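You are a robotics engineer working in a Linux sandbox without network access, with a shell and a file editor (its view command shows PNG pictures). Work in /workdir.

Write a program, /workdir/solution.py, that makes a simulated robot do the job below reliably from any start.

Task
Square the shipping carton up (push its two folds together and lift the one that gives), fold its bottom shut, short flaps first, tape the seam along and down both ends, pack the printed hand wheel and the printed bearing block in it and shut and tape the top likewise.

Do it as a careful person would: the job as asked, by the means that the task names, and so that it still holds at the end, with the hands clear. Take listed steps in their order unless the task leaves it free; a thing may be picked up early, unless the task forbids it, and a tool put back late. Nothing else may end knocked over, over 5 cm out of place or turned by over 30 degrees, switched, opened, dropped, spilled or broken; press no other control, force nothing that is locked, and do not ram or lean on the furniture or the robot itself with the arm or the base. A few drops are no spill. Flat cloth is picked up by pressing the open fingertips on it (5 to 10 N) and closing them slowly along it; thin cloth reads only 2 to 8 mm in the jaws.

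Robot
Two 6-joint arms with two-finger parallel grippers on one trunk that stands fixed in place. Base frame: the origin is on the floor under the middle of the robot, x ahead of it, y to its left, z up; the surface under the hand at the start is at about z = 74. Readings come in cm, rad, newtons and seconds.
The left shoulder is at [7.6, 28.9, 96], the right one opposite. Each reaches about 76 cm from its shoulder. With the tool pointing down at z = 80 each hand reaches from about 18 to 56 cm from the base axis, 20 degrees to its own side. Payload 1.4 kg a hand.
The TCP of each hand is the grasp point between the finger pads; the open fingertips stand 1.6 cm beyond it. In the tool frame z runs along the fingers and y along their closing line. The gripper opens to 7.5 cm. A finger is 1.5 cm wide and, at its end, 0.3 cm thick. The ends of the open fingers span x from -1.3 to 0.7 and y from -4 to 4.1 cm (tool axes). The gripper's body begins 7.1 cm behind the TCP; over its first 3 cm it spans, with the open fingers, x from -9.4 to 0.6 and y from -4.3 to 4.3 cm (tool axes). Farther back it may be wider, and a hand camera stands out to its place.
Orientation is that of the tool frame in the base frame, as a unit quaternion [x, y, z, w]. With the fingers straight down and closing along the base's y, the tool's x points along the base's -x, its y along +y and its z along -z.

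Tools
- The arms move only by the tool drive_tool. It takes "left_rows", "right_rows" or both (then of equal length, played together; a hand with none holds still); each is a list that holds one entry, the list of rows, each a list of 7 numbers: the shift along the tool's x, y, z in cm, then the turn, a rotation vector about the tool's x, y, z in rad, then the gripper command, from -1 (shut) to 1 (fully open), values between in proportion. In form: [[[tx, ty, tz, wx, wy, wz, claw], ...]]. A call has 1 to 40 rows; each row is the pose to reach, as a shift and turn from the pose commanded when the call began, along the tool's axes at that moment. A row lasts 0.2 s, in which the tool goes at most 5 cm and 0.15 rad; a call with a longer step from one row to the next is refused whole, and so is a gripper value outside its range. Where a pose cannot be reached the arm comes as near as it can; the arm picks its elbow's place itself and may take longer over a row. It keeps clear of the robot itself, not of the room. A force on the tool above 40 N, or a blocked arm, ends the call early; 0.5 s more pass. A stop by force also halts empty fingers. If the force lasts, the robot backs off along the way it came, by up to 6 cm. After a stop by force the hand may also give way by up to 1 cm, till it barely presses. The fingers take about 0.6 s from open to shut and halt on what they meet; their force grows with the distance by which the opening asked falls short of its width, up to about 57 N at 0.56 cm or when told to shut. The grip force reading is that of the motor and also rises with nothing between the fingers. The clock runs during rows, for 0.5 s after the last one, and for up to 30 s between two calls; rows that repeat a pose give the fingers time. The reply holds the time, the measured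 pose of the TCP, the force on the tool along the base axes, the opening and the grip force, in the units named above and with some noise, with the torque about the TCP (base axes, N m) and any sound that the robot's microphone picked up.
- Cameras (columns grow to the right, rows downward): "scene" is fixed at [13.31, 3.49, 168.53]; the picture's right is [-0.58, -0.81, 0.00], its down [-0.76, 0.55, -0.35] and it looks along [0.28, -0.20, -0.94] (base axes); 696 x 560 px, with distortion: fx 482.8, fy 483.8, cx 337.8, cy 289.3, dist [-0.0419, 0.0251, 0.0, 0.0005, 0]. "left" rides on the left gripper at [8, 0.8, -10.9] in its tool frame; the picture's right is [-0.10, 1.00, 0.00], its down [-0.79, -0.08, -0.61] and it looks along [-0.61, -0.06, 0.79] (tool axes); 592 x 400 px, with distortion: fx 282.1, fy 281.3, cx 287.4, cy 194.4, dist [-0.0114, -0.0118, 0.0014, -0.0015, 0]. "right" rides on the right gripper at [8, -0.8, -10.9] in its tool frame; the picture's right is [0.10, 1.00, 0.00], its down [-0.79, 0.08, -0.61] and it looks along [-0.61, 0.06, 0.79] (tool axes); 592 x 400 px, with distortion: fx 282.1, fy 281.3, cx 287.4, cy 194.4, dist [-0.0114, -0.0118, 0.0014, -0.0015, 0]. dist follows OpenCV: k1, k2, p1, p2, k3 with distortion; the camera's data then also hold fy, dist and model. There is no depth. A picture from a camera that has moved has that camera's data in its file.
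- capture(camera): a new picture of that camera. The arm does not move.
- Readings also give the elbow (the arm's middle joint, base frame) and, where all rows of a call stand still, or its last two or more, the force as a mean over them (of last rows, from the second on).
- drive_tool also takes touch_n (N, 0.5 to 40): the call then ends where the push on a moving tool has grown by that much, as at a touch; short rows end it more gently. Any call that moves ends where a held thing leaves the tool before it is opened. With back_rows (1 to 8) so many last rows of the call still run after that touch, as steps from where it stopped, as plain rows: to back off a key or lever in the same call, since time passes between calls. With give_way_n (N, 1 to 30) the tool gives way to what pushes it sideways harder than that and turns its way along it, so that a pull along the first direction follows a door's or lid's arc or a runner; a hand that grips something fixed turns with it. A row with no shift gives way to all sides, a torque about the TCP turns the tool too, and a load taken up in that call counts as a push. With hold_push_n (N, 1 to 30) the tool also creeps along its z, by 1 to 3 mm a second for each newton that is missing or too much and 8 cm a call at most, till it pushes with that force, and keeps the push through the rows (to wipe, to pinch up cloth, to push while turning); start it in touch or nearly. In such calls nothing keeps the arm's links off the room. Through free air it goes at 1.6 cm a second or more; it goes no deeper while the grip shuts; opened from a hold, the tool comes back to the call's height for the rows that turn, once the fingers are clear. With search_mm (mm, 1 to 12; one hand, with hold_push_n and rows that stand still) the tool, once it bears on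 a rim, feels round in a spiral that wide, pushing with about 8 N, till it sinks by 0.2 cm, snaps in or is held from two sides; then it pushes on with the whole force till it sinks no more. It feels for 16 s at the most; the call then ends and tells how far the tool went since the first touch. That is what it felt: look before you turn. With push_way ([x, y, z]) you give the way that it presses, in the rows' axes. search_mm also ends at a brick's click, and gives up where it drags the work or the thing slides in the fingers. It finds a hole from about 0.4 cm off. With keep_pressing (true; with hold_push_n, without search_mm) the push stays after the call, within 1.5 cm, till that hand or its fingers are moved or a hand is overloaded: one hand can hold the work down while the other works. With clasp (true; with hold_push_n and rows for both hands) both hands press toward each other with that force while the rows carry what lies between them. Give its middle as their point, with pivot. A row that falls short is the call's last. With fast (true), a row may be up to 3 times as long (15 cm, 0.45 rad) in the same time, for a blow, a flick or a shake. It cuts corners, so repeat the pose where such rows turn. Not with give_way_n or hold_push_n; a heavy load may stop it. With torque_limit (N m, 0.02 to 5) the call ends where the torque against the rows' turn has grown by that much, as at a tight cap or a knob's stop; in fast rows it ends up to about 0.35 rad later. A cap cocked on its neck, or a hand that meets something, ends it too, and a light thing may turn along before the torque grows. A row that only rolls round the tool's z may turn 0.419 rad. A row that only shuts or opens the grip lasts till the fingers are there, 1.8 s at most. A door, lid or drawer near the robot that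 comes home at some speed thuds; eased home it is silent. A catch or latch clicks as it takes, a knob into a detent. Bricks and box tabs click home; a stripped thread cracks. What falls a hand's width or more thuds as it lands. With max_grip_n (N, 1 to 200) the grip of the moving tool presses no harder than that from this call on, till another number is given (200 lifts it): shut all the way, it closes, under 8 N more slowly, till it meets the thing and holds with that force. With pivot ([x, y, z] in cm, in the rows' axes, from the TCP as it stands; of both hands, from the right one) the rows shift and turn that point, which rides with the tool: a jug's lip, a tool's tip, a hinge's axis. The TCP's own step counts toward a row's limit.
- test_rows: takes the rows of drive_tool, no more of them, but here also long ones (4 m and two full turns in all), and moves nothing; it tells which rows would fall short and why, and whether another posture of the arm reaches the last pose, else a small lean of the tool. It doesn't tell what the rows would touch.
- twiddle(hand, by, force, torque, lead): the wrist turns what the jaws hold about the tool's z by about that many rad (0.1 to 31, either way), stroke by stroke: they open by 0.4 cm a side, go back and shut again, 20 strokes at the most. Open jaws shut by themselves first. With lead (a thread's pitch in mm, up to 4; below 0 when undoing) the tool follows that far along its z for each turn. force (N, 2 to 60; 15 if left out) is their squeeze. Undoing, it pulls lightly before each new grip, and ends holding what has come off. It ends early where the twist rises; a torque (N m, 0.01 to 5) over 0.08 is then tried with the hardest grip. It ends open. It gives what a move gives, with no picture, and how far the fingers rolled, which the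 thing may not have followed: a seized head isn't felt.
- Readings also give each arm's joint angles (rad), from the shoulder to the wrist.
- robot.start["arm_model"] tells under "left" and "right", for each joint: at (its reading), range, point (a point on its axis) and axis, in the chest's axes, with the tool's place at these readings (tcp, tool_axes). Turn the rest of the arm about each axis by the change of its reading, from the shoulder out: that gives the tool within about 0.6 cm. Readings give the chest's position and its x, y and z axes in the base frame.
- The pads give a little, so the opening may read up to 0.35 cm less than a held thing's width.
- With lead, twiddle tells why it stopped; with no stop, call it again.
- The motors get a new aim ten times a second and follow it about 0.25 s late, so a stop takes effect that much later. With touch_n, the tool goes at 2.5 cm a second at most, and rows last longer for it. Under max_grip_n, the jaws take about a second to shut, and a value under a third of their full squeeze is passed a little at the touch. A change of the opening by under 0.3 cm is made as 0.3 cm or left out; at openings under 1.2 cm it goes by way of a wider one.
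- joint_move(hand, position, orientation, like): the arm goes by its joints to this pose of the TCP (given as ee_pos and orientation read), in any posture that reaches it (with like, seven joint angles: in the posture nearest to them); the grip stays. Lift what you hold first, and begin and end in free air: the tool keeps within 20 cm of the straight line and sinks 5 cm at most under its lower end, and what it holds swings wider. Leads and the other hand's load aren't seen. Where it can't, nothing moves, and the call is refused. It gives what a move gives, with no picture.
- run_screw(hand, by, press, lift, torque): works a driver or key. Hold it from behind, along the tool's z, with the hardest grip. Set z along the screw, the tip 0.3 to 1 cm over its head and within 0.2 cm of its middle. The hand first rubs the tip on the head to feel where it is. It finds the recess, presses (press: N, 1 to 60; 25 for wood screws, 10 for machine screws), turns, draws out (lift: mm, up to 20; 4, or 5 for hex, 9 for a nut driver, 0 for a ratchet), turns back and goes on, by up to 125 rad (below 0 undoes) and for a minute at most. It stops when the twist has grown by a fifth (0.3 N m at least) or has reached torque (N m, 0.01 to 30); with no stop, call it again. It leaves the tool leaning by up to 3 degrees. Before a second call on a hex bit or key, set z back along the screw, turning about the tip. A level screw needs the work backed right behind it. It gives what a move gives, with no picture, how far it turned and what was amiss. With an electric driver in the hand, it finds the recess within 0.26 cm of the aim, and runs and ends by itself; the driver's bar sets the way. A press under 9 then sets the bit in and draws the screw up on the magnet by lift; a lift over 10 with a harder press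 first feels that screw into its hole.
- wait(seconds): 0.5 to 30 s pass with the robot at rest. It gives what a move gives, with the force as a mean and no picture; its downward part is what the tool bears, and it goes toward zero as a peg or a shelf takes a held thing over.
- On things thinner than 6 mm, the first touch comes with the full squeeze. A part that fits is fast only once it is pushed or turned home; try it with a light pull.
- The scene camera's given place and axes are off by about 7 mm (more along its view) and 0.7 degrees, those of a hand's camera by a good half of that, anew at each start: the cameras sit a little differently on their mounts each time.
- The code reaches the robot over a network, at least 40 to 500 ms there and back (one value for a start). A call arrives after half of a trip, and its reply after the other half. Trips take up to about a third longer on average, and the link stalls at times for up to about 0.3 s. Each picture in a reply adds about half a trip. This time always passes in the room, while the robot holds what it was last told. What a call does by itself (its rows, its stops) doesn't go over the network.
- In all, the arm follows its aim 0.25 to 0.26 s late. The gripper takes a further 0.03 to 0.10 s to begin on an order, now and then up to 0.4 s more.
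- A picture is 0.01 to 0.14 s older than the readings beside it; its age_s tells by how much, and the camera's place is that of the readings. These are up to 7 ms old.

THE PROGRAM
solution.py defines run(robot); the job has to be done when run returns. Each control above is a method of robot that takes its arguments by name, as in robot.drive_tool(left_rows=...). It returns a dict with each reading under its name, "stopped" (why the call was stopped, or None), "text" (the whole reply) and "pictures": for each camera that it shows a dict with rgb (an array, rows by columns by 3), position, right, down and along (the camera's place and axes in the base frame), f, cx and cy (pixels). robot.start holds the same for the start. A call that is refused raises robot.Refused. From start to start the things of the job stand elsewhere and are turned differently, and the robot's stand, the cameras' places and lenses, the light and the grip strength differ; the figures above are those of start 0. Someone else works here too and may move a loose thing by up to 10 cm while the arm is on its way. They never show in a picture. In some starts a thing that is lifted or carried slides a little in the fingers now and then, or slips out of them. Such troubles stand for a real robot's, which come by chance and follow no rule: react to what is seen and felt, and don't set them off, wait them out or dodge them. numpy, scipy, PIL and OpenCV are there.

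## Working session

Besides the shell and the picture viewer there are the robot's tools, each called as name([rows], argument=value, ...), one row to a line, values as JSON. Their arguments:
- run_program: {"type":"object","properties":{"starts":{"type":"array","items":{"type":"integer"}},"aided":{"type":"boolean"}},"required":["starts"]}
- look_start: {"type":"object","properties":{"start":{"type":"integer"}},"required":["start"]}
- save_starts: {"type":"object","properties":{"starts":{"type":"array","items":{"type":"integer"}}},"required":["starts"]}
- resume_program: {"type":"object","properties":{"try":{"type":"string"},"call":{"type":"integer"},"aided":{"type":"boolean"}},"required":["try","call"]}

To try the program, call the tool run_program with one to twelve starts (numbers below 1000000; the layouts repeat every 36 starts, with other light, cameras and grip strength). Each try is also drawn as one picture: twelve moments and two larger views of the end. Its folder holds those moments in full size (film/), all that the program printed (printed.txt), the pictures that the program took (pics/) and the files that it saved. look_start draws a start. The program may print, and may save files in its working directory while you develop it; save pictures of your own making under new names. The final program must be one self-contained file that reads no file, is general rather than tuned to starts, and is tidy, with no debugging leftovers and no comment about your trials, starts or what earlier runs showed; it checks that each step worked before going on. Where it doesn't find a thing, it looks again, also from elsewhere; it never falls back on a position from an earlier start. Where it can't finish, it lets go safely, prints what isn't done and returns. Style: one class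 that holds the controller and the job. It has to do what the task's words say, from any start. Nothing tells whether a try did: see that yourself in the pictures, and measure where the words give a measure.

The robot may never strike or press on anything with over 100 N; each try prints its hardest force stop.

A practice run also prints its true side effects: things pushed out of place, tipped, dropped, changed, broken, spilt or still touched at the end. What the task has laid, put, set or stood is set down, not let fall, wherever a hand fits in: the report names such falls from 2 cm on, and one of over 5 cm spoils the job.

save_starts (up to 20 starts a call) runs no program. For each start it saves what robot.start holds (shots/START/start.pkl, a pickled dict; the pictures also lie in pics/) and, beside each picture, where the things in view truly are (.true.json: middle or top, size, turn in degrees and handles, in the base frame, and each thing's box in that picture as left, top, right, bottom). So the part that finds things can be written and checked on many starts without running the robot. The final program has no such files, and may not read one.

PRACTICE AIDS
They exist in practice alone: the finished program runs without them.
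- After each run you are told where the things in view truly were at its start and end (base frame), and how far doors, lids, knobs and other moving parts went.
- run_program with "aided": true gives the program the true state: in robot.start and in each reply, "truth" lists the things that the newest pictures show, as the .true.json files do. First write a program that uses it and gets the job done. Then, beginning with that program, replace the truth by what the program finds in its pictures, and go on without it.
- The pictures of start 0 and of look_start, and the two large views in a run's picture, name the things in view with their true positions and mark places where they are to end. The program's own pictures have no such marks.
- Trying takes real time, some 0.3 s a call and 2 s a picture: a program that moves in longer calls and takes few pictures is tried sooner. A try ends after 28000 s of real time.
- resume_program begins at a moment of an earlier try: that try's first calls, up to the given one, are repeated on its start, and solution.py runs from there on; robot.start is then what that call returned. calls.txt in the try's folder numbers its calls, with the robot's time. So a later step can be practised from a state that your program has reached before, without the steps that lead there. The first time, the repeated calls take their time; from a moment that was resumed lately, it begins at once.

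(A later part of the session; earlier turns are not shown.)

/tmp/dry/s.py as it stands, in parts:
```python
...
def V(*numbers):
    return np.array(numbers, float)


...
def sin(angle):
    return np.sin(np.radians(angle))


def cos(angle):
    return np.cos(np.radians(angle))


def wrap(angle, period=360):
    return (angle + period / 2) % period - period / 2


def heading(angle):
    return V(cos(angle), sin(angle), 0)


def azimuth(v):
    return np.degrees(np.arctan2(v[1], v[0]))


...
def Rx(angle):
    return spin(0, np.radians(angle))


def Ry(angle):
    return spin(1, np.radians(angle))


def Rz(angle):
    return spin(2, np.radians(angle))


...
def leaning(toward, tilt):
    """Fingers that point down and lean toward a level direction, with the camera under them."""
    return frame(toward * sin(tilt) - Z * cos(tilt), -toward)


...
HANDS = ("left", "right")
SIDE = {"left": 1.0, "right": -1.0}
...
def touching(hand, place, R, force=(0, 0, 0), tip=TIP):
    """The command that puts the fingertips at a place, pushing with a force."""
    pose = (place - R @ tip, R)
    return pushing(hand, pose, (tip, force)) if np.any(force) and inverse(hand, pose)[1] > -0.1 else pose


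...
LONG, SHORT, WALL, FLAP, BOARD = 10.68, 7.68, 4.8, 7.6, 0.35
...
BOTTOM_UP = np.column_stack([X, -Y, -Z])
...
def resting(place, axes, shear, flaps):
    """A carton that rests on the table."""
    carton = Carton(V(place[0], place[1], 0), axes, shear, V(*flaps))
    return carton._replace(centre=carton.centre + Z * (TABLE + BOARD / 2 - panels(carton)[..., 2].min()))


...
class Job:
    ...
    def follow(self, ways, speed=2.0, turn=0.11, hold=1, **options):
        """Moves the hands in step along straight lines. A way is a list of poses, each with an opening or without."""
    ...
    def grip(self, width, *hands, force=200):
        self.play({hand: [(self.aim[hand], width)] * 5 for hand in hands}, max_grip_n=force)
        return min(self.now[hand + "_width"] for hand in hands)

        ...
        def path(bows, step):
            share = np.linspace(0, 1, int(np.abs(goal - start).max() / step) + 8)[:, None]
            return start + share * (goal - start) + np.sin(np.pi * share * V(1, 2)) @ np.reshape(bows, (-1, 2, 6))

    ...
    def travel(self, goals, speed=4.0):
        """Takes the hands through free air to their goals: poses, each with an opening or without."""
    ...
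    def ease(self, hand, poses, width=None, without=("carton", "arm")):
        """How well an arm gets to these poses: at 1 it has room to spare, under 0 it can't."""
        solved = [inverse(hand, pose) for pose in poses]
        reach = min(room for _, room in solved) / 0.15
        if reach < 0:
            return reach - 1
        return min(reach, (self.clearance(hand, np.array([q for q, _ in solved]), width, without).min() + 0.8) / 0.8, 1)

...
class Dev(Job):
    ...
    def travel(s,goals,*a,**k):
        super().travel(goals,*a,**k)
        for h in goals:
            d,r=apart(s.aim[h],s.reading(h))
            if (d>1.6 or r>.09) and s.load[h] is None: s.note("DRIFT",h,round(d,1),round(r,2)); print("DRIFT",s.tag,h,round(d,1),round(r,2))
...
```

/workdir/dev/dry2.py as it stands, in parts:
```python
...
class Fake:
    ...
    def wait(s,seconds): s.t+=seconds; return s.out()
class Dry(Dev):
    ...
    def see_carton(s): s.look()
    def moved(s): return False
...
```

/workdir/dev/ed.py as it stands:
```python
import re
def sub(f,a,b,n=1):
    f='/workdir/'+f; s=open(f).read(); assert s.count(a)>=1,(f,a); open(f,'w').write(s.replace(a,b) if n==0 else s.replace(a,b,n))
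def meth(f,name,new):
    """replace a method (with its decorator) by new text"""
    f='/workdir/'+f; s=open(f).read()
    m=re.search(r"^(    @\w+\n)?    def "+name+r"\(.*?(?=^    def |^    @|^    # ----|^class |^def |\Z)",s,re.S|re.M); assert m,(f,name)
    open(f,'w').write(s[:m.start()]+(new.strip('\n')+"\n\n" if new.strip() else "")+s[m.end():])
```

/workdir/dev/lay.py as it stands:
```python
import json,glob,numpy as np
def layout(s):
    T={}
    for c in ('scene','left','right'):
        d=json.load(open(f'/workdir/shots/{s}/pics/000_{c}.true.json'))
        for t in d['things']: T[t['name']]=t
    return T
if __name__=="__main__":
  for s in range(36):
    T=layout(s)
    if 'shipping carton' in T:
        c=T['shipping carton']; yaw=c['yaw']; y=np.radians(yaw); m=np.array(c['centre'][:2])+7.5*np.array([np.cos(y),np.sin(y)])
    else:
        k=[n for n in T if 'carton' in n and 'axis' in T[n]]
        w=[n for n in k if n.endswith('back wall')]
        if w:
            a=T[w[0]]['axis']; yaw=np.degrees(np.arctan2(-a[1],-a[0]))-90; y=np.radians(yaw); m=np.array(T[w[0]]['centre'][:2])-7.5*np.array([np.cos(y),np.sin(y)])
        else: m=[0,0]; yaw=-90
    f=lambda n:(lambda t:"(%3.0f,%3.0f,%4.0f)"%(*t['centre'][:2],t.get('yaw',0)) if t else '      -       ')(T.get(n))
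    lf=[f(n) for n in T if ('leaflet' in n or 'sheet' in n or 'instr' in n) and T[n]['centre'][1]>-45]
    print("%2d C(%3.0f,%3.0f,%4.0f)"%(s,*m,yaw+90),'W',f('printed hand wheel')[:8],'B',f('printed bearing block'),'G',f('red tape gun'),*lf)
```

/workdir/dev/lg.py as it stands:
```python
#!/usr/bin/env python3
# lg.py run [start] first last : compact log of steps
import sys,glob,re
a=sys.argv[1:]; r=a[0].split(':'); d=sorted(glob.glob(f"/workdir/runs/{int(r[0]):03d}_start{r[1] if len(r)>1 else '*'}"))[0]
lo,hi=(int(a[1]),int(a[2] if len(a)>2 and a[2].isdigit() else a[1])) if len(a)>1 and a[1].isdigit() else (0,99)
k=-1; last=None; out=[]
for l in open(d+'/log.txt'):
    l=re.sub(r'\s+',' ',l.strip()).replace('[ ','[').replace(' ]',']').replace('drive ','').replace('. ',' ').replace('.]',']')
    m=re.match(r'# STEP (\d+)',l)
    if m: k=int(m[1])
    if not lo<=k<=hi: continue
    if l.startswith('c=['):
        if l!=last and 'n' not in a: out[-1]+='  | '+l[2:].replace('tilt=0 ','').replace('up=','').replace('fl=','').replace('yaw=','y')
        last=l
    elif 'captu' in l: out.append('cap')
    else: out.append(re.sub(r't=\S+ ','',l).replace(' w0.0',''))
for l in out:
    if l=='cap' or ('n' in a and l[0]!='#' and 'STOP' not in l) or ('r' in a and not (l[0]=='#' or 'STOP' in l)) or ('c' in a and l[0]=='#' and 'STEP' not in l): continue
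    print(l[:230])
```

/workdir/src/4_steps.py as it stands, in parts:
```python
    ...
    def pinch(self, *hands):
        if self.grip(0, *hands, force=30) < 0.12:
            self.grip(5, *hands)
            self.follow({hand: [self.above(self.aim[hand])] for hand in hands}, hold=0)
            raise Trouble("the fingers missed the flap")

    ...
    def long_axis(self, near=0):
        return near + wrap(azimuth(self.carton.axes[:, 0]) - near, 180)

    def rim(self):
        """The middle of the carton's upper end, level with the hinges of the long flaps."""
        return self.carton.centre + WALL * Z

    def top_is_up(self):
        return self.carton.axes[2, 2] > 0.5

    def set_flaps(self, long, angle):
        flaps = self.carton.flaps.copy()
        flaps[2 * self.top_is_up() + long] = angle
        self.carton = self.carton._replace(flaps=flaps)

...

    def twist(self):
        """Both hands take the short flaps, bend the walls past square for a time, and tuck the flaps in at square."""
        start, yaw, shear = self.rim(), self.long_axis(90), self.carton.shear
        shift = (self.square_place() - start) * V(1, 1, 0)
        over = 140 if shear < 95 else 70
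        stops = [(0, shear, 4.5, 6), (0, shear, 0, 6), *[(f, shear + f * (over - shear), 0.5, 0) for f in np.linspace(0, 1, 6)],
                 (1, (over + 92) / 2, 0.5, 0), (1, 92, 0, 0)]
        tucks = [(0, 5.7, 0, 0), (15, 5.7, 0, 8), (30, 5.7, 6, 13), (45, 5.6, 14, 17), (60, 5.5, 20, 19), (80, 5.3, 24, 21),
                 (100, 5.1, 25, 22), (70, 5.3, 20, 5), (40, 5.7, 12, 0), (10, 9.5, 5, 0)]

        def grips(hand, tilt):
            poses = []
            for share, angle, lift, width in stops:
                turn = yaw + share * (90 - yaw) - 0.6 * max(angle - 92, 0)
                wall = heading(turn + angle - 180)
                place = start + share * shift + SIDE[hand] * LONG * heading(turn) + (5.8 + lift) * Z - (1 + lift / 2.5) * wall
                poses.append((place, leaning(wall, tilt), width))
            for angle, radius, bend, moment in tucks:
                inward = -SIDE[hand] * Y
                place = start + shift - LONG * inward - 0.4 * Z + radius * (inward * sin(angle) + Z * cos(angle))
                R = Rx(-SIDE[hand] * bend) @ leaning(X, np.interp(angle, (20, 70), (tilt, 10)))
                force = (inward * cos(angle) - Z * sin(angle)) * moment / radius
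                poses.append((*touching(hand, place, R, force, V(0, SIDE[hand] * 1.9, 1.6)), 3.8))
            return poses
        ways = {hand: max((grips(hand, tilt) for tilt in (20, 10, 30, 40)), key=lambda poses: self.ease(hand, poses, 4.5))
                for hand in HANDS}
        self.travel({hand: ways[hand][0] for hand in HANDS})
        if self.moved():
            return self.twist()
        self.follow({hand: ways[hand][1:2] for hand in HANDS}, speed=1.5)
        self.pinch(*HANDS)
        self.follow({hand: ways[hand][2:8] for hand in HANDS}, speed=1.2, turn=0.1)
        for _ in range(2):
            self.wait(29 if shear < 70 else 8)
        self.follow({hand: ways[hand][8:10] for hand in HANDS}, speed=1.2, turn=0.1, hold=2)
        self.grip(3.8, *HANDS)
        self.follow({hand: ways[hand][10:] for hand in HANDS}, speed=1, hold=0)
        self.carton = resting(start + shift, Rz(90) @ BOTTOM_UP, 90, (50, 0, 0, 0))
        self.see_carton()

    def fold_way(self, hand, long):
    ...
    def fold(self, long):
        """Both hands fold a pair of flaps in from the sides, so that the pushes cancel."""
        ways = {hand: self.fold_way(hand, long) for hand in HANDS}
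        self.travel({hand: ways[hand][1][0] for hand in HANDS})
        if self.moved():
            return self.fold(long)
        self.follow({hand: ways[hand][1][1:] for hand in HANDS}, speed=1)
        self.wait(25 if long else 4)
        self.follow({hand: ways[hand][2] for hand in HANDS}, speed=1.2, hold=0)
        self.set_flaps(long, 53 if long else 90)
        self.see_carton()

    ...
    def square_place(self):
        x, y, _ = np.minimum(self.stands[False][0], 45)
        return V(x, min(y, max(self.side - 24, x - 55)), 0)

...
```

View /workdir/runs/074_start9/film.png

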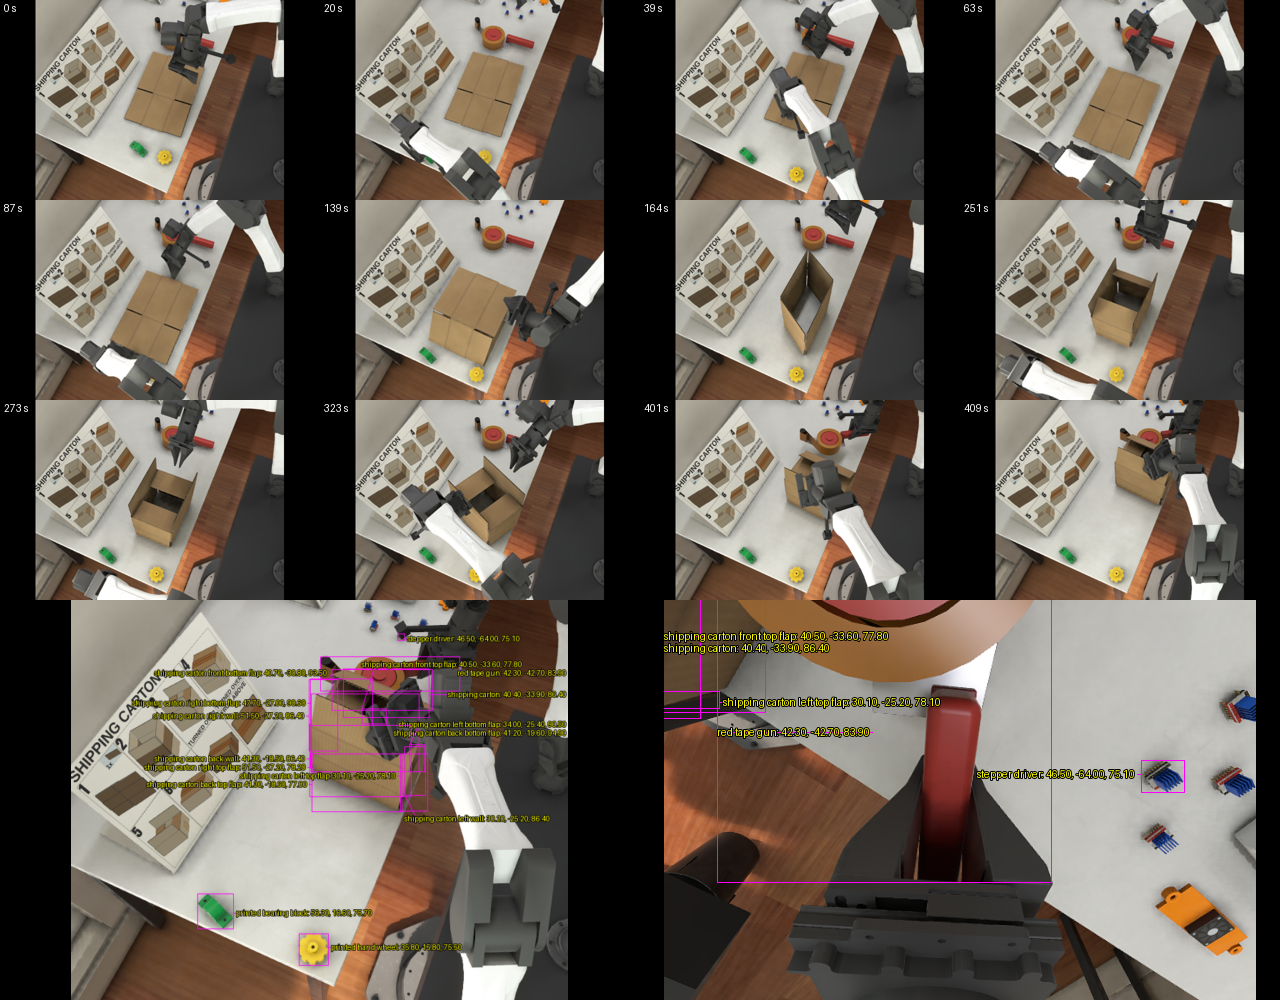

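```bash
cd /workdir; python3 dev/lg.py 74 6 10 | cut -c1-220
```

```text
# STEP 6 fold short
[91] l16 [42.8 9.4 97.7] F[1.7 0.9 0.2] w1.49 r16 [42.1 -22.5 97.7] F[-1.6 0.9 -0.9] w1.49  | [42.5 -6.6 86.4] -t y89 sh=91 53 0 48 -2|-1 1 0 -0
# SEEN c=[42.5 -6.6 86.4] up=-t yaw=89 tilsh=91 fl=53 0 48 -2|-1 1 0 -0 WANT c=[42.5 -6.6 86.6] up=-t yaw=89 tilsh=91 fl=50 0|0 0
[93] l25 [42.2 2.4 89.7] F[-2.5 -3.4 9] w1.49 r25 [42 -16 89.4] F[0.4 4 8.6] w1.49  | [42.5 -6.6 86.4] -t y89 sh=91 159 0 159 -2|-1 1 0 -0
[94] wait t=266.4
[95] l14 [42.8 4.9 98.3] F[3.2 -1.7 0.8] w1.49 r14 [42.1 -18.3 98.2] F[0.2 0.8 -1.2] w1.49  | [42.5 -6.7 86.4] -t y89 sh=91 94 0 94 -2|-1 1 0 0
[96] l15 [37.8 29.9 86] F[-0.7 0.3 0.4] w1.49
# SEEN c=[42.5 -6.7 86.4] up=-t yaw=89 tilsh=91 fl=94 0 94 -2|-1 1 0 0 WANT c=[42.5 -6.6 86.6] up=-t yaw=89 tilsh=91 fl=90 0|0 0
# STEP 7 turn back
[98] r19 [30 -48 96.9] F[-2.1 1.7 -0.4] w1.49  | [42.5 -6.6 86.4] -t y89 sh=91 94 0 94 -|-1 1 0 -
[99] l17 [34.9 -2.5 102] F[-2.4 1.3 -0.2] w4.89  | [42.5 -6.7 86.4] -t y89 sh=91 94 0 94 -2|-1 1 0 0
cap  | [42.5 -6.7 86.4] -t y89 sh=91 94 0 94 -2|-1 1 - 0
# SEEN c=[42.5 -6.7 86.4] up=-t yaw=89 tilsh=91 fl=94 0 94 -2|-1 1 - 0 WANT c=[42.5 -6.7 86.6] up=-t yaw=89 tilsh=91 fl=90 0|0 0
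[101] l5 [34.8 -4.5 97.6] F[0 0 0.3] w4.89
[102] l5 [34.8 -4.5 97.5] F[-0.5 1 0.2] w0.27  | [42.6 -6.8 86.4] -t y87 sh=91 94 0 94 -1|-1 1 - 0
[103] l22 [37 -13.3 97.7] F[1 -1.5 2.2] w0.27  | [43.9 -6.6 86.4] -t y153 sh=88 94 -2 94 -1|-1 1 - 0
[104] l5 [36.9 -13.1 97.4] F[0 0.2 -0.7] w4.86  | [43.9 -6.6 86.4] -t y153 sh=88 94 -1 94 -1|-1 1 - 0
[105] l4 [35.1 -12.3 101.5] F[0.4 -0.3 -0.8] w4.86
# SEEN c=[43.9 -6.6 86.4] up=-t yaw=153 tilsh=88 fl=94 -1 94 -1|-1 1 - 0 WANT c=[42 -7 86.6] up=-t yaw=155 tilsh=91 fl=90 0|0 0
[107] l18 [29.9 48.3 97] F[0.6 0.7 -0.7] w4.86  | [43.9 -6.7 86.4] -t y153 sh=88 - -1 94 -|- 1 - -
[108] r11 [36.5 -11.7 102] F[0.7 0.2 0.8] w4.89  | [43.9 -6.6 86.4] -t y153 sh=88 94 -1 94 -1|-1 1 - 0
# SEEN c=[43.9 -6.6 86.4] up=-t yaw=153 tilsh=88 fl=94 -1 94 -1|-1 1 - 0 WANT c=[43.9 -6.6 86.6] up=-t yaw=153 tilsh=88 fl=90 0|0 0
[110] r5 [38.6 -12.5 97.6] F[-0.8 -0.1 0.2] w4.89
[111] r5 [38.6 -12.5 97.5] F[-0.9 -0.1 -0.5] w0.27  | [43.9 -6.6 86.4] -t y153 sh=88 94 -0 94 -1|-1 1 - 0
[112] r12 [36.9 -13.3 97.5] F[2 1.4 0.6] w0.27  | [42.1 -7.4 86.4] -t y154 sh=88 94 0 94 -1|-1 1 - 0
[113] r5 [37 -13.2 97.5] F[0.3 -0.6 -0.9] w4.94
[114] r4 [35.2 -12.4 101.7] F[-0.6 -1 -0.8] w4.94
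# SEEN c=[42.1 -7.4 86.4] up=-t yaw=154 tilsh=88 fl=94 0 94 -1|-1 1 - 0 WANT c=[42 -7 86.6] up=-t yaw=155 tilsh=88 fl=90 0|0 0
# STEP 8 fold long
[116] l24 [47.4 4.2 98.3] F[-4.7 0.7 -2] w1.46 r24 [36.4 -18.9 98.1] F[2.6 0.7 1.2] w1.54
# SEEN c=[42.1 -7.4 86.4] up=-t yaw=154 tilsh=88 fl=94 0 94 -1|-1 1 - 0 WANT c=[42.1 -7.4 86.6] up=-t yaw=154 tilsh=88 fl=90 0|0 0
[118] l18 [43.5 -1.9 92.2] F[2.2 3.3 8.1] w1.46 r18 [40.1 -11.7 92.6] F[1.1 0.7 9.5] w1.54  | [40.8 -10.1 86.3] -t y155 tilt=1 sh=87 94 90 94 3|-1 15 - -4
[119] wait t=353.1  | [40.8 -10.2 86.3] -t y155 tilt=1 sh=87 94 90 94 4|-1 16 - -3
[120] l11 [46.1 1.5 98.6] F[-5.1 1.4 -1.6] w1.46 r11 [37.8 -16.3 98.4] F[1.8 1.4 -0.6] w1.54  | [41.4 -8.9 86.4] -t y155 sh=87 94 53 94 2|-1 5 - -1
[121] l20 [48 30 86] F[-5.5 -0.2 0] w1.46
# SEEN c=[41.4 -8.9 86.4] up=-t yaw=155 tilsh=87 fl=94 53 94 2|-1 5 - -1 WANT c=[42.1 -7.4 86.6] up=-t yaw=154 tilsh=88 fl=90 53|0 0
# STEP 9 ready gun
[123] r16 [43.8 -47.8 84.4] F[-3.4 1.2 -1.2] w6.53
cap  | [41.3 -8.9 86.4] -t y155 sh=87 - 53 - 2|- 5 0 -1
[125] r7 [43.7 -47.8 76.5] F[-2 1 0.6] w6.53  | [41.3 -8.9 86.4] -t y155 sh=87 - - - 2|- 5 0 -1
[126] r5 [43.7 -47.8 76.4] F[-3.9 1.5 1.8] w2.19
[127] r10 [37.3 -47.7 78.2] F[3.3 -0.3 -5.5] w2.19  | [41.3 -8.9 86.4] -t y155 sh=87 - 53 - 2|- 5 0 -1
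[128] r4 [37.4 -48 76.4] F[-0.7 0.5 1.4] w2.19  | [41.3 -8.9 86.4] -t y155 sh=87 - - - 2|- 5 0 -1
[129] r5 [37.4 -48 76.5] F[-0.1 0 -0.2] w3.78
[130] r4 [37.5 -47.8 84.1] F[0.1 -0.4 -1.9] w3.78  | [41.3 -8.9 86.4] -t y155 sh=87 - 53 - 2|- 5 0 -1
# STEP 10 tape
[131] l9 [30.1 48.2 96.9] F[1.5 0.8 0.4] w1.46  | [43.4 -21 86.4] -t y-135 sh=272 - 53 94 -|- 5 0 -
[132] r27 [36.8 -48.2 84.3] F[3.2 -3.5 -1.3] w6.48
cap  | [41.4 -8.9 86.4] -t y155 sh=88 94 53 94 -|- 5 - -
[134] r8 [37.4 -48 76.4] F[-2.1 0.1 1.4] w6.48  | [41.4 -8.9 86.4] -t y155 sh=88 - 53 94 -|-1 5 - -
[135] r5 [37.4 -48 76.4] F[-1.9 1.3 -0.2] w2.19
[136] r7 [37.7 -47.6 83.4] F[-2.6 2.4 -5.1] w2.19  | [41.4 -8.9 86.4] -t y155 sh=88 94 53 94 -|- 5 - -
[137] l17 [37.9 -6.7 100.2] F[0.8 -0.5 1.1] w7.45  | [40.7 -17.7 86.4] -t y174 sh=87 94 53 94 3|- 5 - -1
# SEEN c=[40.7 -17.7 86.4] up=-t yaw=174 tilsh=87 fl=94 53 94 3|- 5 - -1 WANT c=[41.4 -8.9 86.6] up=-t yaw=155 tilsh=87 fl=90 53|0 0
[139] l5 [37.1 -16.9 100.1] F[-2.1 3.1 -1.5] w7.45  | [41.3 -21.5 86.4] -t y-178 sh=88 94 53 94 3|-1 5 - -1
# SEEN c=[41.3 -21.5 86.4] up=-t yaw=-178 tilsh=88 fl=94 53 94 3|-1 5 - -1 WANT c=[40.7 -17.7 86.6] up=-t yaw=174 tilsh=87 fl=90 53|0 0
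[141] l4 [37.3 -21 99.8] F[0 -0.7 1.5] w7.45  | [41.3 -24.9 86.4] -t y-179 sh=87 94 53 94 3|-1 5 - -1
# SEEN c=[41.3 -24.9 86.4] up=-t yaw=-179 tilsh=87 fl=94 53 94 3|-1 5 - -1 WANT c=[41.3 -21.5 86.6] up=-t yaw=-178 tilsh=88 fl=90 53|0 0
[143] l16 [36.9 -21.7 94.2] F[-1.9 0 37.3] w5.13  | [40.9 -26.2 86.4] -t y175 sh=92 94 53 94 16|-1 4 0 1
```

```bash
cd /workdir; python3 dev/build.py run=74 first=8 last=8 chunk=2
```

```text
resume 074_start9 call 115
```

resume_program(try="074_start9", call=115, aided=true)

```text
start 9: the program ran to its end; ended at 369 s after 20 calls; force stops 0; side effects: none; picture: runs/075_start9/film.png
truly, at the start (base frame, cm): shipping carton middle [45.9, -10.9, 74.2], turned -86.0 degrees; printed hand wheel middle [35.6, 8.7, 75.5], turned 158.0 degrees; shipping carton inside top [41.7, -11.2, 81.8], turned -86.0 degrees; printed bearing block middle [46.3, 9.5, 75.7], turned 164.0 degrees; shipping carton back bottom flap middle [38.3, -26.4, 75.1], turned to 0.0 degrees (shut 90.0, open 0.0); shipping carton front bottom flap middle [37.2, -11.5, 74.2], turned to 0.0 degrees (shut 90.0, open 0.0); shipping carton left bottom flap middle [37.4, -8.4, 74.8], turned to 0.0 degrees (shut 90.0, open 0.0); shipping carton back wall middle [46.9, -25.8, 75.1], turned to 178.0 degrees (shut 90.0, open 0.0); shipping carton left wall middle [45.6, -7.9, 74.8], turned to 2.0 degrees (shut 90.0, open 0.0); shipping carton back top flap middle [55.5, -25.2, 75.1], turned to 0.0 degrees (shut 90.0, open 0.0); shipping carton front top flap middle [54.5, -10.2, 74.2], turned to 0.0 degrees (shut 90.0, open 0.0); shipping carton left top flap middle [53.9, -7.3, 74.8], turned to 0.0 degrees (shut 90.0, open 0.0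); red tape gun middle [50.2, -45.8, 76.9], turned 2.0 degrees; carton leaflet middle [75.4, -8.4, 87.3], turned -94.0 degrees
truly, at the end (base frame, cm): shipping carton middle [37.3, -17.6, 86.4], turned -22.0 degrees; printed hand wheel middle [35.8, 15.8, 75.5], turned 131.0 degrees; shipping carton inside top [40.2, -10.5, 90.6], turned -22.0 degrees; printed bearing block middle [56.3, 16.6, 75.7], turned 162.0 degrees; shipping carton front bottom flap middle [38.5, -14.8, 93.5], turned to 53.3 degrees (shut 90.0, open 0.0); shipping carton left bottom flap middle [34.1, -8.2, 90.6], turned to 94.1 degrees (shut 90.0, open 0.0); shipping carton right bottom flap middle [47.0, -13.2, 90.6], turned to 93.8 degrees (shut 90.0, open 0.0); shipping carton back bottom flap middle [43.8, -3.8, 95.0], turned to 1.4 degrees (shut 90.0, open 0.0); shipping carton left wall middle [30.7, -6.6, 86.4], turned to 87.4 degrees (shut 90.0, open 0.0); shipping carton right wall middle [50.4, -14.8, 86.4], turned to 87.4 degrees (shut 90.0, open 0.0); shipping carton back wall middle [43.8, -3.7, 86.4], turned to 92.6 degrees (shut 90.0, open 0.0); shipping carton front top flap middle [37.4, -17.5, 77.8], turned to 1.6 degrees (shut 90.0, open 0.0); shipping carton left top flap middle [30.6, -6.5, 78.2], turned to -1.1 degrees (shut 90.0, open 0.0); shipping carton back top flap middle [43.8, -3.7, 77.8], turned to -0.0 degrees (shut 90.0, open 0.0); red tape gun middle [50.2, -45.8, 76.9], turned 2.0 degrees; carton leaflet middle [75.4, -8.4, 87.3], turned -94.0 degrees
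truly, parts that move: shipping carton back bottom flap turns from 90 (shut) to 0 (open) degrees: 0 at the start, -5.8 to 14.5 on the way, 1.4 at the end; shipping carton front bottom flap turns from 90 (shut) to 0 (open) degrees: 0 at the start, -2.2 to 90.4 on the way, 53.3 at the end; shipping carton left bottom flap turns from 90 (shut) to 0 (open) degrees: 0 at the start, 0 to 158.6 on the way, 94.1 at the end; shipping carton back wall turns from 90 (shut) to 0 (open) degrees: 178 at the start, 45 to 178 on the way, 92.6 at the end; shipping carton left wall turns from 90 (shut) to 0 (open) degrees: 2 at the start, 2 to 135 on the way, 87.4 at the end; shipping carton back top flap turns from 90 (shut) to 0 (open) degrees: 0 at the start, -0.6 to 0.2 on the way, -0 at the end; shipping carton front top flap turns from 90 (shut) to 0 (open) degrees: 0 at the start, 0 to 11.3 on the way, 1.6 at the end; shipping carton left top flap turns from 90 (shut) to 0 (open) degrees: 0 at the start, -3.1 to 0 on the way, -1.1 at the end
DONE 8 135 t 368 real 48
```

```bash
cd /workdir; python3 dev/lg.py 75 8 8 | cut -c1-220
```

```text
# STEP 8 fold long
[116] l24 [47.4 4.2 98.4] F[-3.9 1.1 -2.2] w1.46 r24 [36.4 -19 98.1] F[2 0.1 -0.5] w1.54  | [42.1 -7.4 86.4] -t y154 sh=88 94 0 94 -1|-1 1 - 0
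# SEEN c=[42.1 -7.4 86.4] up=-t yaw=154 tilsh=88 fl=94 0 94 -1|-1 1 - 0 WANT c=[42.1 -7.4 86.6] up=-t yaw=154 tilsh=88 fl=90 0|0 0
[118] l2 [46.8 2.9 98.2] F[2.2 -0.3 -0.4] w1.46 r2 [37 -17.6 98.1] F[-2.9 0 -1.1] w1.54
[119] l2 [46.1 1.5 98.2] F[4.4 -1.5 1.7] w1.46 r2 [37.7 -16.3 98] F[-1.6 -1.1 -0.6] w1.54
[120] l2 [45.4 0.2 98.2] F[4.1 1.6 1] w1.46 r2 [38.2 -15 98] F[-5.6 -1.3 -1.8] w1.54  | [42.1 -7.4 86.4] -t y154 sh=88 94 6 94 6|-1 1 - 0
[121] l2 [45.1 -0.6 97.5] F[-0.5 6 -0.7] w1.46 r2 [38.6 -14.2 97.3] F[-3.4 -6.4 2.8] w1.54  | [42.1 -7.3 86.4] -t y154 sh=88 94 15 94 14|-1 1 - 0
[122] l2 [44.9 -0.8 96.4] F[6.4 5.9 2.7] w1.46 r2 [38.9 -13.4 96.3] F[-1.6 -6.3 4.6] w1.54  | [42 -7.8 86.4] -t y154 sh=87 94 31 94 14|-1 4 - -0
[123] l2 [44.6 -1 94.9] F[7.7 6.7 2.1] w1.46 r2 [39.1 -12.8 95.3] F[-2.9 -6.9 5.1] w1.54  | [41.7 -8.4 86.4] -t y154 sh=87 94 52 94 11|-1 8 - -0
[124] l2 [44.3 -0.9 93.3] F[6 5.8 1.9] w1.46 r2 [39.2 -12.5 93.8] F[-3.1 -6.5 6.5] w1.54  | [41.4 -8.7 86.4] -t y154 sh=87 94 76 94 5|-1 11 - -0
[125] l2 [43.5 -1.7 92.2] F[-4 4 0.2] w1.46 r2 [39.6 -12 92.9] F[0.2 -0.3 5.2] w1.54  | [40.8 -10 86.4] -t y156 sh=87 94 90 94 4|-1 8 - -0
[126] l2 [43.4 -1.8 91.6] F[2.5 1.3 3] w1.46 r2 [39.9 -11.6 92.7] F[-0.2 -0.5 7.9] w1.54  | [40.8 -10.1 86.4] -t y156 sh=88 94 90 94 6|-1 9 - -0
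[127] wait t=357.9  | [40.8 -10.2 86.4] -t y156 sh=88 94 90 94 6|-1 10 - -0
[128] l2 [43.5 -2.2 92.7] F[-1.5 0.8 -2.3] w1.46 r2 [39.8 -11.7 93.2] F[-0.8 -0.3 0.6] w1.54  | [40.7 -10.3 86.7] -t y156 tilt=3 sh=87 94 90 94 1|-1 7 - -0
[129] l2 [43.7 -2.5 94.1] F[4 -2 1.1] w1.46 r2 [39.9 -11.8 94.5] F[2.9 0.6 0.9] w1.54  | [40.6 -10.7 86.4] -t y158 sh=87 94 78 94 1|-1 2 - -0
[130] l2 [44.1 -2.3 96] F[-2.8 0.6 1.3] w1.46 r2 [39.7 -12.2 95.9] F[-0.7 -0.1 -2.5] w1.54  | [40.6 -10.7 86.4] -t y158 sh=87 94 67 94 1|-1 2 - -0
[131] l2 [44.8 -1.2 97.3] F[-4.6 0.2 -0.6] w1.46 r2 [39.1 -13.6 97.2] F[3.6 2 0] w1.54  | [40.6 -10.7 86.4] -t y158 sh=87 94 53 94 1|-1 2 - -0
[132] l2 [45.6 0.6 98.2] F[-4.2 1.1 -1] w1.46 r2 [38.3 -15.4 98] F[1.6 1.2 -0.9] w1.54
[133] l1 [46.1 1.4 98.6] F[-5.6 1.2 -1.6] w1.46 r1 [37.8 -16.2 98.4] F[1.8 0.6 1] w1.54
[134] l20 [48 30 86.1] F[2 -0.2 0.2] w1.46
cap  | [40.6 -10.7 86.4] -t y157 sh=87 94 53 94 1|-1 2 - -0
# SEEN c=[40.6 -10.7 86.4] up=-t yaw=157 tilsh=87 fl=94 53 94 1|-1 2 - -0 WANT c=[42.1 -7.4 86.6] up=-t yaw=154 tilsh=88 fl=90 53|0 0
```

```bash
cd /workdir; python3 - <<'E'
import sys; sys.path.insert(0,'dev')
from ed import *
meth('src/4_steps.py','fold_way','''
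    def fold_way(self, hand, long):
        """Ease, and poses in and out, for one hand to fold the flap on its side. The creases are broken in turn,
        while the other hand backs the carton low on its own flap."""
        inward = -SIDE[hand] * heading(self.long_axis(0) + 90 if long else self.long_axis(90))
        hinge = self.rim() - inward * SHORT if long else self.rim() - inward * LONG - 0.4 * Z

        def stop(skew, angle, radius, moment, gap=0.6):
            normal = inward * cos(angle) - Z * sin(angle)
            place = hinge + radius * (inward * sin(angle) + Z * cos(angle)) - gap * normal
            R = Ry(-skew) @ leaning(inward, 52 if long else np.interp(angle, (25, 75, 145), (50, 35, 23)))
            return (*touching(hand, place, R, normal * moment * (1 if long else 0.75) / radius), 1.5)
        breaking = [(10, 5.8, 8), (25, 5.6, 16), (42, 5.3, 21)]
        if hand == "right":
            stops = [(0, 5.8, 0, 4), (0, 5.8, 0, 1), *breaking, *[(42, 3.2, 17)] * 3]
        else:
            stops = [(0, 3.2, 0, 4), (0, 3.2, 0, 1), (5, 3, 4), (8, 3, 8), (8, 3, 8), *breaking]
        stops += [(47, 5.2, 24), (60, 5, 26), (75, 4.8, 27), (90, 4.6, 29)]
        back = [(75, 4.8, 16), (60, 5, 8), (40, 5.3, 0), (20, 5.5, 0, 3)]
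        if not long:
            stops += [(105, 4.2, 29), (120, 4, 30), (135, 4, 32), (145, 4, 32)]
            back = [(135, 4, 10), (110, 4.3, 5), (90, 4.5, 0), (60, 5, 0), (30, 5.5, 0, 3)]
        options = []
        for skew in range(0, 41, 8):
            way_in, way_out = [stop(skew, *s) for s in stops], [stop(skew, *s) for s in back]
            options.append((self.ease(hand, way_in + way_out, 1.5) - skew / 200, way_in, way_out))
        return max(options, key=lambda option: option[0])
''')
E
python3 dev/build.py run=74 first=8 last=8 chunk=2
```

```text
resume 074_start9 call 115
```

resume_program(try="074_start9", call=115, aided=true)

```text
start 9: the program ran to its end; ended at 372 s after 24 calls; force stops 0; side effects: none; picture: runs/076_start9/film.png
truly, at the start (base frame, cm): shipping carton middle [45.9, -10.9, 74.2], turned -86.0 degrees; printed hand wheel middle [35.6, 8.7, 75.5], turned 158.0 degrees; shipping carton inside top [41.7, -11.2, 81.8], turned -86.0 degrees; printed bearing block middle [46.3, 9.5, 75.7], turned 164.0 degrees; shipping carton back bottom flap middle [38.3, -26.4, 75.1], turned to 0.0 degrees (shut 90.0, open 0.0); shipping carton front bottom flap middle [37.2, -11.5, 74.2], turned to 0.0 degrees (shut 90.0, open 0.0); shipping carton left bottom flap middle [37.4, -8.4, 74.8], turned to 0.0 degrees (shut 90.0, open 0.0); shipping carton back wall middle [46.9, -25.8, 75.1], turned to 178.0 degrees (shut 90.0, open 0.0); shipping carton left wall middle [45.6, -7.9, 74.8], turned to 2.0 degrees (shut 90.0, open 0.0); shipping carton back top flap middle [55.5, -25.2, 75.1], turned to 0.0 degrees (shut 90.0, open 0.0); shipping carton front top flap middle [54.5, -10.2, 74.2], turned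 to 0.0 degrees (shut 90.0, open 0.0); shipping carton left top flap middle [53.9, -7.3, 74.8], turned to 0.0 degrees (shut 90.0, open 0.0); red tape gun middle [50.2, -45.8, 76.9], turned 2.0 degrees; carton leaflet middle [75.4, -8.4, 87.3], turned -94.0 degrees
truly, at the end (base frame, cm): shipping carton middle [39.7, -10.8, 86.4], turned -27.0 degrees; printed hand wheel middle [35.8, 15.8, 75.5], turned 131.0 degrees; shipping carton inside top [43.2, -4.0, 90.6], turned -27.0 degrees; printed bearing block middle [56.3, 16.6, 75.7], turned 162.0 degrees; shipping carton front bottom flap middle [39.7, -10.7, 95.0], turned to 1.5 degrees (shut 90.0, open 0.0); shipping carton right bottom flap middle [49.7, -7.2, 90.6], turned to 93.7 degrees (shut 90.0, open 0.0); shipping carton left bottom flap middle [37.3, -1.1, 90.6], turned to 94.1 degrees (shut 90.0, open 0.0); shipping carton back bottom flap middle [45.9, -0.2, 93.5], turned to 53.3 degrees (shut 90.0, open 0.0); shipping carton right wall middle [53.0, -9.1, 86.4], turned to 87.4 degrees (shut 90.0, open 0.0); shipping carton left wall middle [34.0, 0.8, 86.4], turned to 87.4 degrees (shut 90.0, open 0.0); shipping carton front top flap middle [39.7, -10.9, 77.8], turned to -0.6 degrees (shut 90.0, open 0.0); shipping carton back wall middle [47.4, 2.5, 86.4], turned to 92.6 degrees (shut 90.0, open 0.0); shipping carton left top flap middle [34.0, 0.8, 78.2], turned to -1.1 degrees (shut 90.0, open 0.0); shipping carton back top flap middle [47.3, 2.4, 77.8], turned to 1.2 degrees (shut 90.0, open 0.0); red tape gun middle [50.2, -45.8, 76.9], turned 2.0 degrees; carton leaflet middle [75.4, -8.4, 87.3], turned -94.0 degrees
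truly, parts that move: shipping carton back bottom flap turns from 90 (shut) to 0 (open) degrees: 0 at the start, -1.4 to 90.4 on the way, 53.3 at the end; shipping carton front bottom flap turns from 90 (shut) to 0 (open) degrees: 0 at the start, 0 to 14.8 on the way, 1.5 at the end; shipping carton left bottom flap turns from 90 (shut) to 0 (open) degrees: 0 at the start, 0 to 94.1 on the way, 94.1 at the end; shipping carton back wall turns from 90 (shut) to 0 (open) degrees: 178 at the start, 91.9 to 178 on the way, 92.6 at the end; shipping carton left wall turns from 90 (shut) to 0 (open) degrees: 2 at the start, 2 to 88.1 on the way, 87.4 at the end; shipping carton back top flap turns from 90 (shut) to 0 (open) degrees: 0 at the start, 0 to 13.6 on the way, 1.2 at the end; shipping carton front top flap turns from 90 (shut) to 0 (open) degrees: 0 at the start, -5.6 to 1.9 on the way, -0.6 at the end; shipping carton left top flap turns from 90 (shut) to 0 (open) degrees: 0 at the start, -1.2 to 0 on the way, -1.1 at the end
DONE 8 139 t 372 real 54
```

```bash
cd /workdir; python3 dev/lg.py 76 8 8 | cut -c1-220
```

```text
# STEP 8 fold long
[116] l24 [47.4 4.2 95.7] F[-2.9 0.7 -1.6] w1.46 r24 [36.4 -18.9 98] F[2 0.1 -0.5] w1.54  | [42.1 -7.4 86.4] -t y154 sh=88 94 0 94 -1|-1 1 0 0
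# SEEN c=[42.1 -7.4 86.4] up=-t yaw=154 tilsh=88 fl=94 0 94 -1|-1 1 0 0 WANT c=[42.1 -7.4 86.6] up=-t yaw=154 tilsh=88 fl=90 0|0 0
[118] l2 [46.7 2.9 95.5] F[-2.8 0.9 -0.8] w1.46 r2 [37 -17.6 98.1] F[-3 -0.2 -1.6] w1.54
[119] l2 [46.1 1.5 95.6] F[5.8 -1.8 1.7] w1.46 r2 [37.7 -16.3 98.1] F[-0.1 -1.1 0.2] w1.54
[120] l2 [45.7 0.8 95.5] F[-4.8 4.1 -1.7] w1.46 r2 [38.3 -15 98.1] F[-3.8 -1.8 -1.1] w1.54  | [42.1 -7.2 86.4] -t y154 sh=87 94 5 94 2|-1 1 0 0
[121] l2 [45.7 0.7 95.5] F[5.7 2.4 0.8] w1.46 r2 [38.6 -14.1 97.4] F[-2.5 -4.7 1.7] w1.54  | [42.1 -7 86.5] -t y153 tilt=1 sh=87 94 12 94 6|-1 1 0 0
[122] l2 [46 1.1 95.3] F[3 5.2 -0.2] w1.46 r2 [38.6 -13.5 95.8] F[-2.5 -8.1 3.5] w1.54  | [42.5 -6.4 86.4] -t y153 sh=87 94 15 94 8|-1 1 0 3
[123] l2 [46 0.9 97.2] F[1.8 4 -1.9] w1.46 r2 [38.4 -14 94.8] F[-1.1 -4.6 2.3] w1.54  | [42.5 -6.3 86.4] -t y153 sh=87 94 8 94 9|-1 1 0 2
[124] l2 [45.8 0.3 97.6] F[5.9 4.5 2] w1.46 r2 [38.3 -14.3 94.4] F[-2.4 -4.7 1] w1.54  | [42.5 -6.3 86.4] -t y153 sh=87 94 6 94 13|-1 1 0 1
[125] l2 [45.1 -0.9 97] F[9.2 4 4.9] w1.46 r2 [38.3 -14.3 94.3] F[-1.3 -5.1 2.1] w1.54  | [42.4 -6.4 86.4] -t y153 sh=87 94 6 94 30|-1 2 0 1
[126] l2 [44.7 -1.7 96.2] F[4.6 5.6 4.7] w1.46 r2 [38.3 -13.9 94.5] F[-6.6 -7.4 -1] w1.54  | [42.5 -6.2 86.4] -t y153 sh=87 94 8 94 44|-1 1 0 3
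[127] l2 [44.6 -1.8 95.6] F[6.6 4.8 6.6] w1.43 r2 [38.5 -13.4 94.3] F[-6.2 -8.7 1] w1.54  | [42.7 -5.9 86.4] -t y153 sh=87 94 10 94 56|-1 0 0 6
[128] l2 [44.5 -2.1 94.4] F[5.6 4.5 6.8] w1.43 r2 [38.1 -13.4 92.7] F[-2.7 -7.5 1.6] w1.54  | [42.8 -5.7 86.4] -t y153 sh=87 94 4 94 77|-1 0 0 7
[129] l2 [44.5 -2 93.4] F[5.3 6.9 14.2] w1.43 r2 [38.4 -13.1 91.8] F[-3.1 -9.2 11.7] w1.54  | [43 -5.3 86.3] -t y153 sh=87 94 2 94 90|-1 -2 0 10
[130] l2 [44.6 -1.7 93.2] F[3.2 10.9 21.8] w1.43 r2 [38.5 -12.8 91.6] F[-4.9 -10.6 16.7] w1.54  | [43.1 -5 86.3] -t y153 tilt=1 sh=87 94 2 94 90|-1 -5 0 13
[131] wait t=361.9  | [43.2 -4.9 86.3] -t y153 tilt=1 sh=87 94 2 94 90|-1 -6 0 14
[132] l2 [44.5 -2.1 93.5] F[-1 7.8 9.2] w1.43 r2 [38.5 -12.9 91.9] F[-3.9 -6.4 1.2] w1.54  | [43.1 -5.1 86.3] -t y153 sh=87 94 2 94 90|-1 -3 0 11
[133] l2 [44 -2.7 94.5] F[-3.3 3.2 1.1] w1.46 r2 [39.2 -12.3 93.5] F[-0.9 -2 -0.1] w1.54  | [43.4 -4.2 86.4] -t y152 sh=87 94 2 94 83|-1 -1 0 2
[134] l2 [44.2 -2.4 96] F[-3.6 1.7 -0.9] w1.46 r2 [39.6 -12.5 95.7] F[1.5 -0.5 -0.6] w1.54  | [43.5 -4.1 86.4] -t y153 sh=87 94 2 94 69|-1 -1 0 2
[135] l2 [44.9 -1.2 97.2] F[-3.7 1.5 -1] w1.46 r2 [39.2 -13.6 97.2] F[1.6 0.2 -0.5] w1.54  | [43.5 -4.2 86.4] -t y152 sh=87 94 2 94 54|-1 -1 0 1
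[136] l2 [45.7 0.6 98.2] F[-6.6 1.9 -2.1] w1.46 r2 [38.2 -15.3 98] F[3.5 1.5 -0.4] w1.54  | [43.5 -4.2 86.4] -t y152 sh=87 94 2 94 53|-1 -1 0 1
[137] l1 [46.1 1.5 98.6] F[-7 2.3 -2] w1.46 r1 [37.8 -16.2 98.5] F[-0.1 0.7 -2] w1.54
[138] l20 [48 30 86.1] F[-2 -0.3 0.1] w1.46
# SEEN c=[43.5 -4.2 86.4] up=-t yaw=152 tilsh=87 fl=94 2 94 53|-1 -1 0 1 WANT c=[42.1 -7.4 86.6] up=-t yaw=154 tilsh=88 fl=90 53|0 0
```

```bash
cd /workdir; python3 - <<'E'
import sys; sys.path.insert(0,'dev')
from ed import *
meth('src/4_steps.py','twist','''
    def twist(self):
        """Both hands take the short flaps, bend the walls past square for a time, and tuck the flaps in at square."""
        start, yaw, shear = self.rim(), self.long_axis(90), self.carton.shear
        shift = (self.square_place() - start) * V(1, 1, 0)
        square = resting(start + shift, Rz(90) @ BOTTOM_UP, 90, (50, 0, 0, 0))
        over = 140 if shear < 95 else 70
        stops = [(0, shear, 4.5, 6), (0, shear, 0, 6), *[(f, shear + f * (over - shear), 0.5, 0) for f in np.linspace(0, 1, 6)],
                 (1, (over + 92) / 2, 0.5, 0), (1, 92, 0, 0)]

        def grips(hand, tilt):
            poses = []
            for share, angle, lift, width in stops:
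                turn = yaw + share * (90 - yaw) - 0.6 * max(angle - 92, 0)
                wall = heading(turn + angle - 180)
                place = start + share * shift + SIDE[hand] * LONG * heading(turn) + (5.8 + lift) * Z - (1 + lift / 2.5) * wall
                poses.append((place, leaning(wall, tilt), width))
            return poses + self.tuck_way(square, hand, False, tilt)[1:]
        ways = {hand: max((grips(hand, tilt) for tilt in (20, 10, 30, 40)), key=lambda poses: self.ease(hand, poses, 4.5))
                for hand in HANDS}
        self.travel({hand: ways[hand][0] for hand in HANDS})
        if self.moved():
            return self.twist()
        self.follow({hand: ways[hand][1:2] for hand in HANDS}, speed=1.5)
        self.pinch(*HANDS)
        self.follow({hand: ways[hand][2:8] for hand in HANDS}, speed=1.2, turn=0.1)
        for _ in range(2):
            self.wait(29 if shear < 70 else 8)
        self.follow({hand: ways[hand][8:10] for hand in HANDS}, speed=1.2, turn=0.1, hold=2)
        self.grip(3.8, *HANDS)
        self.follow({hand: ways[hand][10:] for hand in HANDS}, speed=1, hold=0)
        self.carton = square
        self.see_carton()

    @staticmethod
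    def hinge(carton, hand, long):
        """The middle of the hinge of the upper flap on a hand's side, and the way from it into the carton."""
        inward = -SIDE[hand] * heading(90 + wrap(azimuth(carton.axes[:, 0]) - 90 * (not long), 180))
        return carton.centre + (WALL * Z - SHORT * inward if long else (WALL - 0.4) * Z - LONG * inward), inward

    def tuck_way(self, carton, hand, long, tilt):
        """Poses in which a hand straddles a flap, breaks its crease with the outer pad, which doesn't slip, and leaves."""
        hinge, inward = self.hinge(carton, hand, long)
        if long:
            stops = [(15, 5.7, 12, 20), (30, 5.7, 18, 24), (48, 5.6, 24, 24), (30, 5.7, 18, 0)]
        else:
            stops = [(15, 5.7, 0, 12), (30, 5.7, 6, 16), (45, 5.6, 14, 18), (60, 5.5, 20, 19), (80, 5.3, 24, 21),
                     (100, 5.1, 25, 22), (70, 5.3, 20, 5), (40, 5.7, 12, 0)]
        poses = []
        for angle, radius, bend, moment in [(-16, 10.8, 8 * long, 0), (-20, 6, 8 * long, 0), *stops, (5, 10, 8, 0)]:
            width = 5.5 if angle < 0 else 2.8 if long else 3.8
            place = hinge + radius * (inward * sin(angle) + Z * cos(angle))
            R = Rz(azimuth(inward) + 90 * SIDE[hand]) @ Rx(-SIDE[hand] * bend) @ leaning(X, np.interp(angle, (20, 70), (tilt, 10)))
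            force = (inward * cos(angle) - Z * sin(angle)) * moment / radius
            poses.append((*touching(hand, place, R, force, V(0, SIDE[hand] * width / 2, 1.6)), width))
        return poses

    def tuck(self, long):
        ways = {hand: max((self.tuck_way(self.carton, hand, long, tilt) for tilt in (20, 10, 30, 0)),
                          key=lambda poses: self.ease(hand, poses, 4.5)) for hand in HANDS}
        self.travel({hand: ways[hand][0] for hand in HANDS})
        if self.moved():
            return self.tuck(long)
        self.follow({hand: ways[hand][1:] for hand in HANDS}, speed=1, hold=0)
        self.set_flaps(long, 18 if long else 50)
        self.see_carton()
''')
meth('src/4_steps.py','fold_way','''
    def fold_way(self, hand, long):
        """Ease, and poses in and out, for one hand to fold the flap on its side."""
        hinge, inward = self.hinge(self.carton, hand, long)

        def stop(skew, angle, radius, moment, gap=0.6):
            normal = inward * cos(angle) - Z * sin(angle)
            place = hinge + radius * (inward * sin(angle) + Z * cos(angle)) - gap * normal
            R = Ry(-skew) @ leaning(inward, 52 if long else np.interp(angle, (25, 75, 145), (50, 35, 23)))
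            return (*touching(hand, place, R, normal * moment / radius), 1.5)
        stops = [(0, 5.8, 0, 4), (10, 5.8, 0, 1)]
        if long:
            stops += [(25, 5.6, 8), (45, 5.2, 24), (60, 5, 26), (75, 4.8, 27), (90, 4.6, 29)]
            back = [(75, 4.8, 16), (60, 5, 8), (40, 5.3, 0), (20, 5.5, 0, 3)]
        else:
            stops += [(45, 5.6, 0), (75, 5, 12), (90, 4.5, 20), (105, 4.2, 22), (120, 4, 22), (135, 4, 24), (145, 4, 24)]
            back = [(135, 4, 8), (110, 4.3, 4), (90, 4.5, 0), (60, 5, 0), (30, 5.5, 0, 3)]
        options = []
        for skew in range(0, 41, 8):
            way_in, way_out = [stop(skew, *s) for s in stops], [stop(skew, *s) for s in back]
            options.append((self.ease(hand, way_in + way_out, 1.5) - skew / 200, way_in, way_out))
        return max(options, key=lambda option: option[0])
''')
sub('src/4_steps.py','''so that the pushes cancel."""
''','''so that the pushes cancel."""
        if self.carton.flaps[2 * self.top_is_up() + long] < 10:
            self.tuck(long)
''')
E
python3 dev/dry2.py 9 33; python3 dev/build.py run=74 first=8 last=8 chunk=3
```

```text
9 rt25 st 42,-7,-25 45,-1,-13 DONE 22 326 t 776 real 30 8fold l:arms=-1.54 18fold l:arms=-1.63
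33 rt7 st 42,-13,-37 39,-11,-25 FAIL 8 fold long call 72: Trouble('a pose is out of reach') @ <lambda>:1285 > fold:975 > tuck:943 > travel:1361 > travel:398 
resume 074_start9 call 115
```

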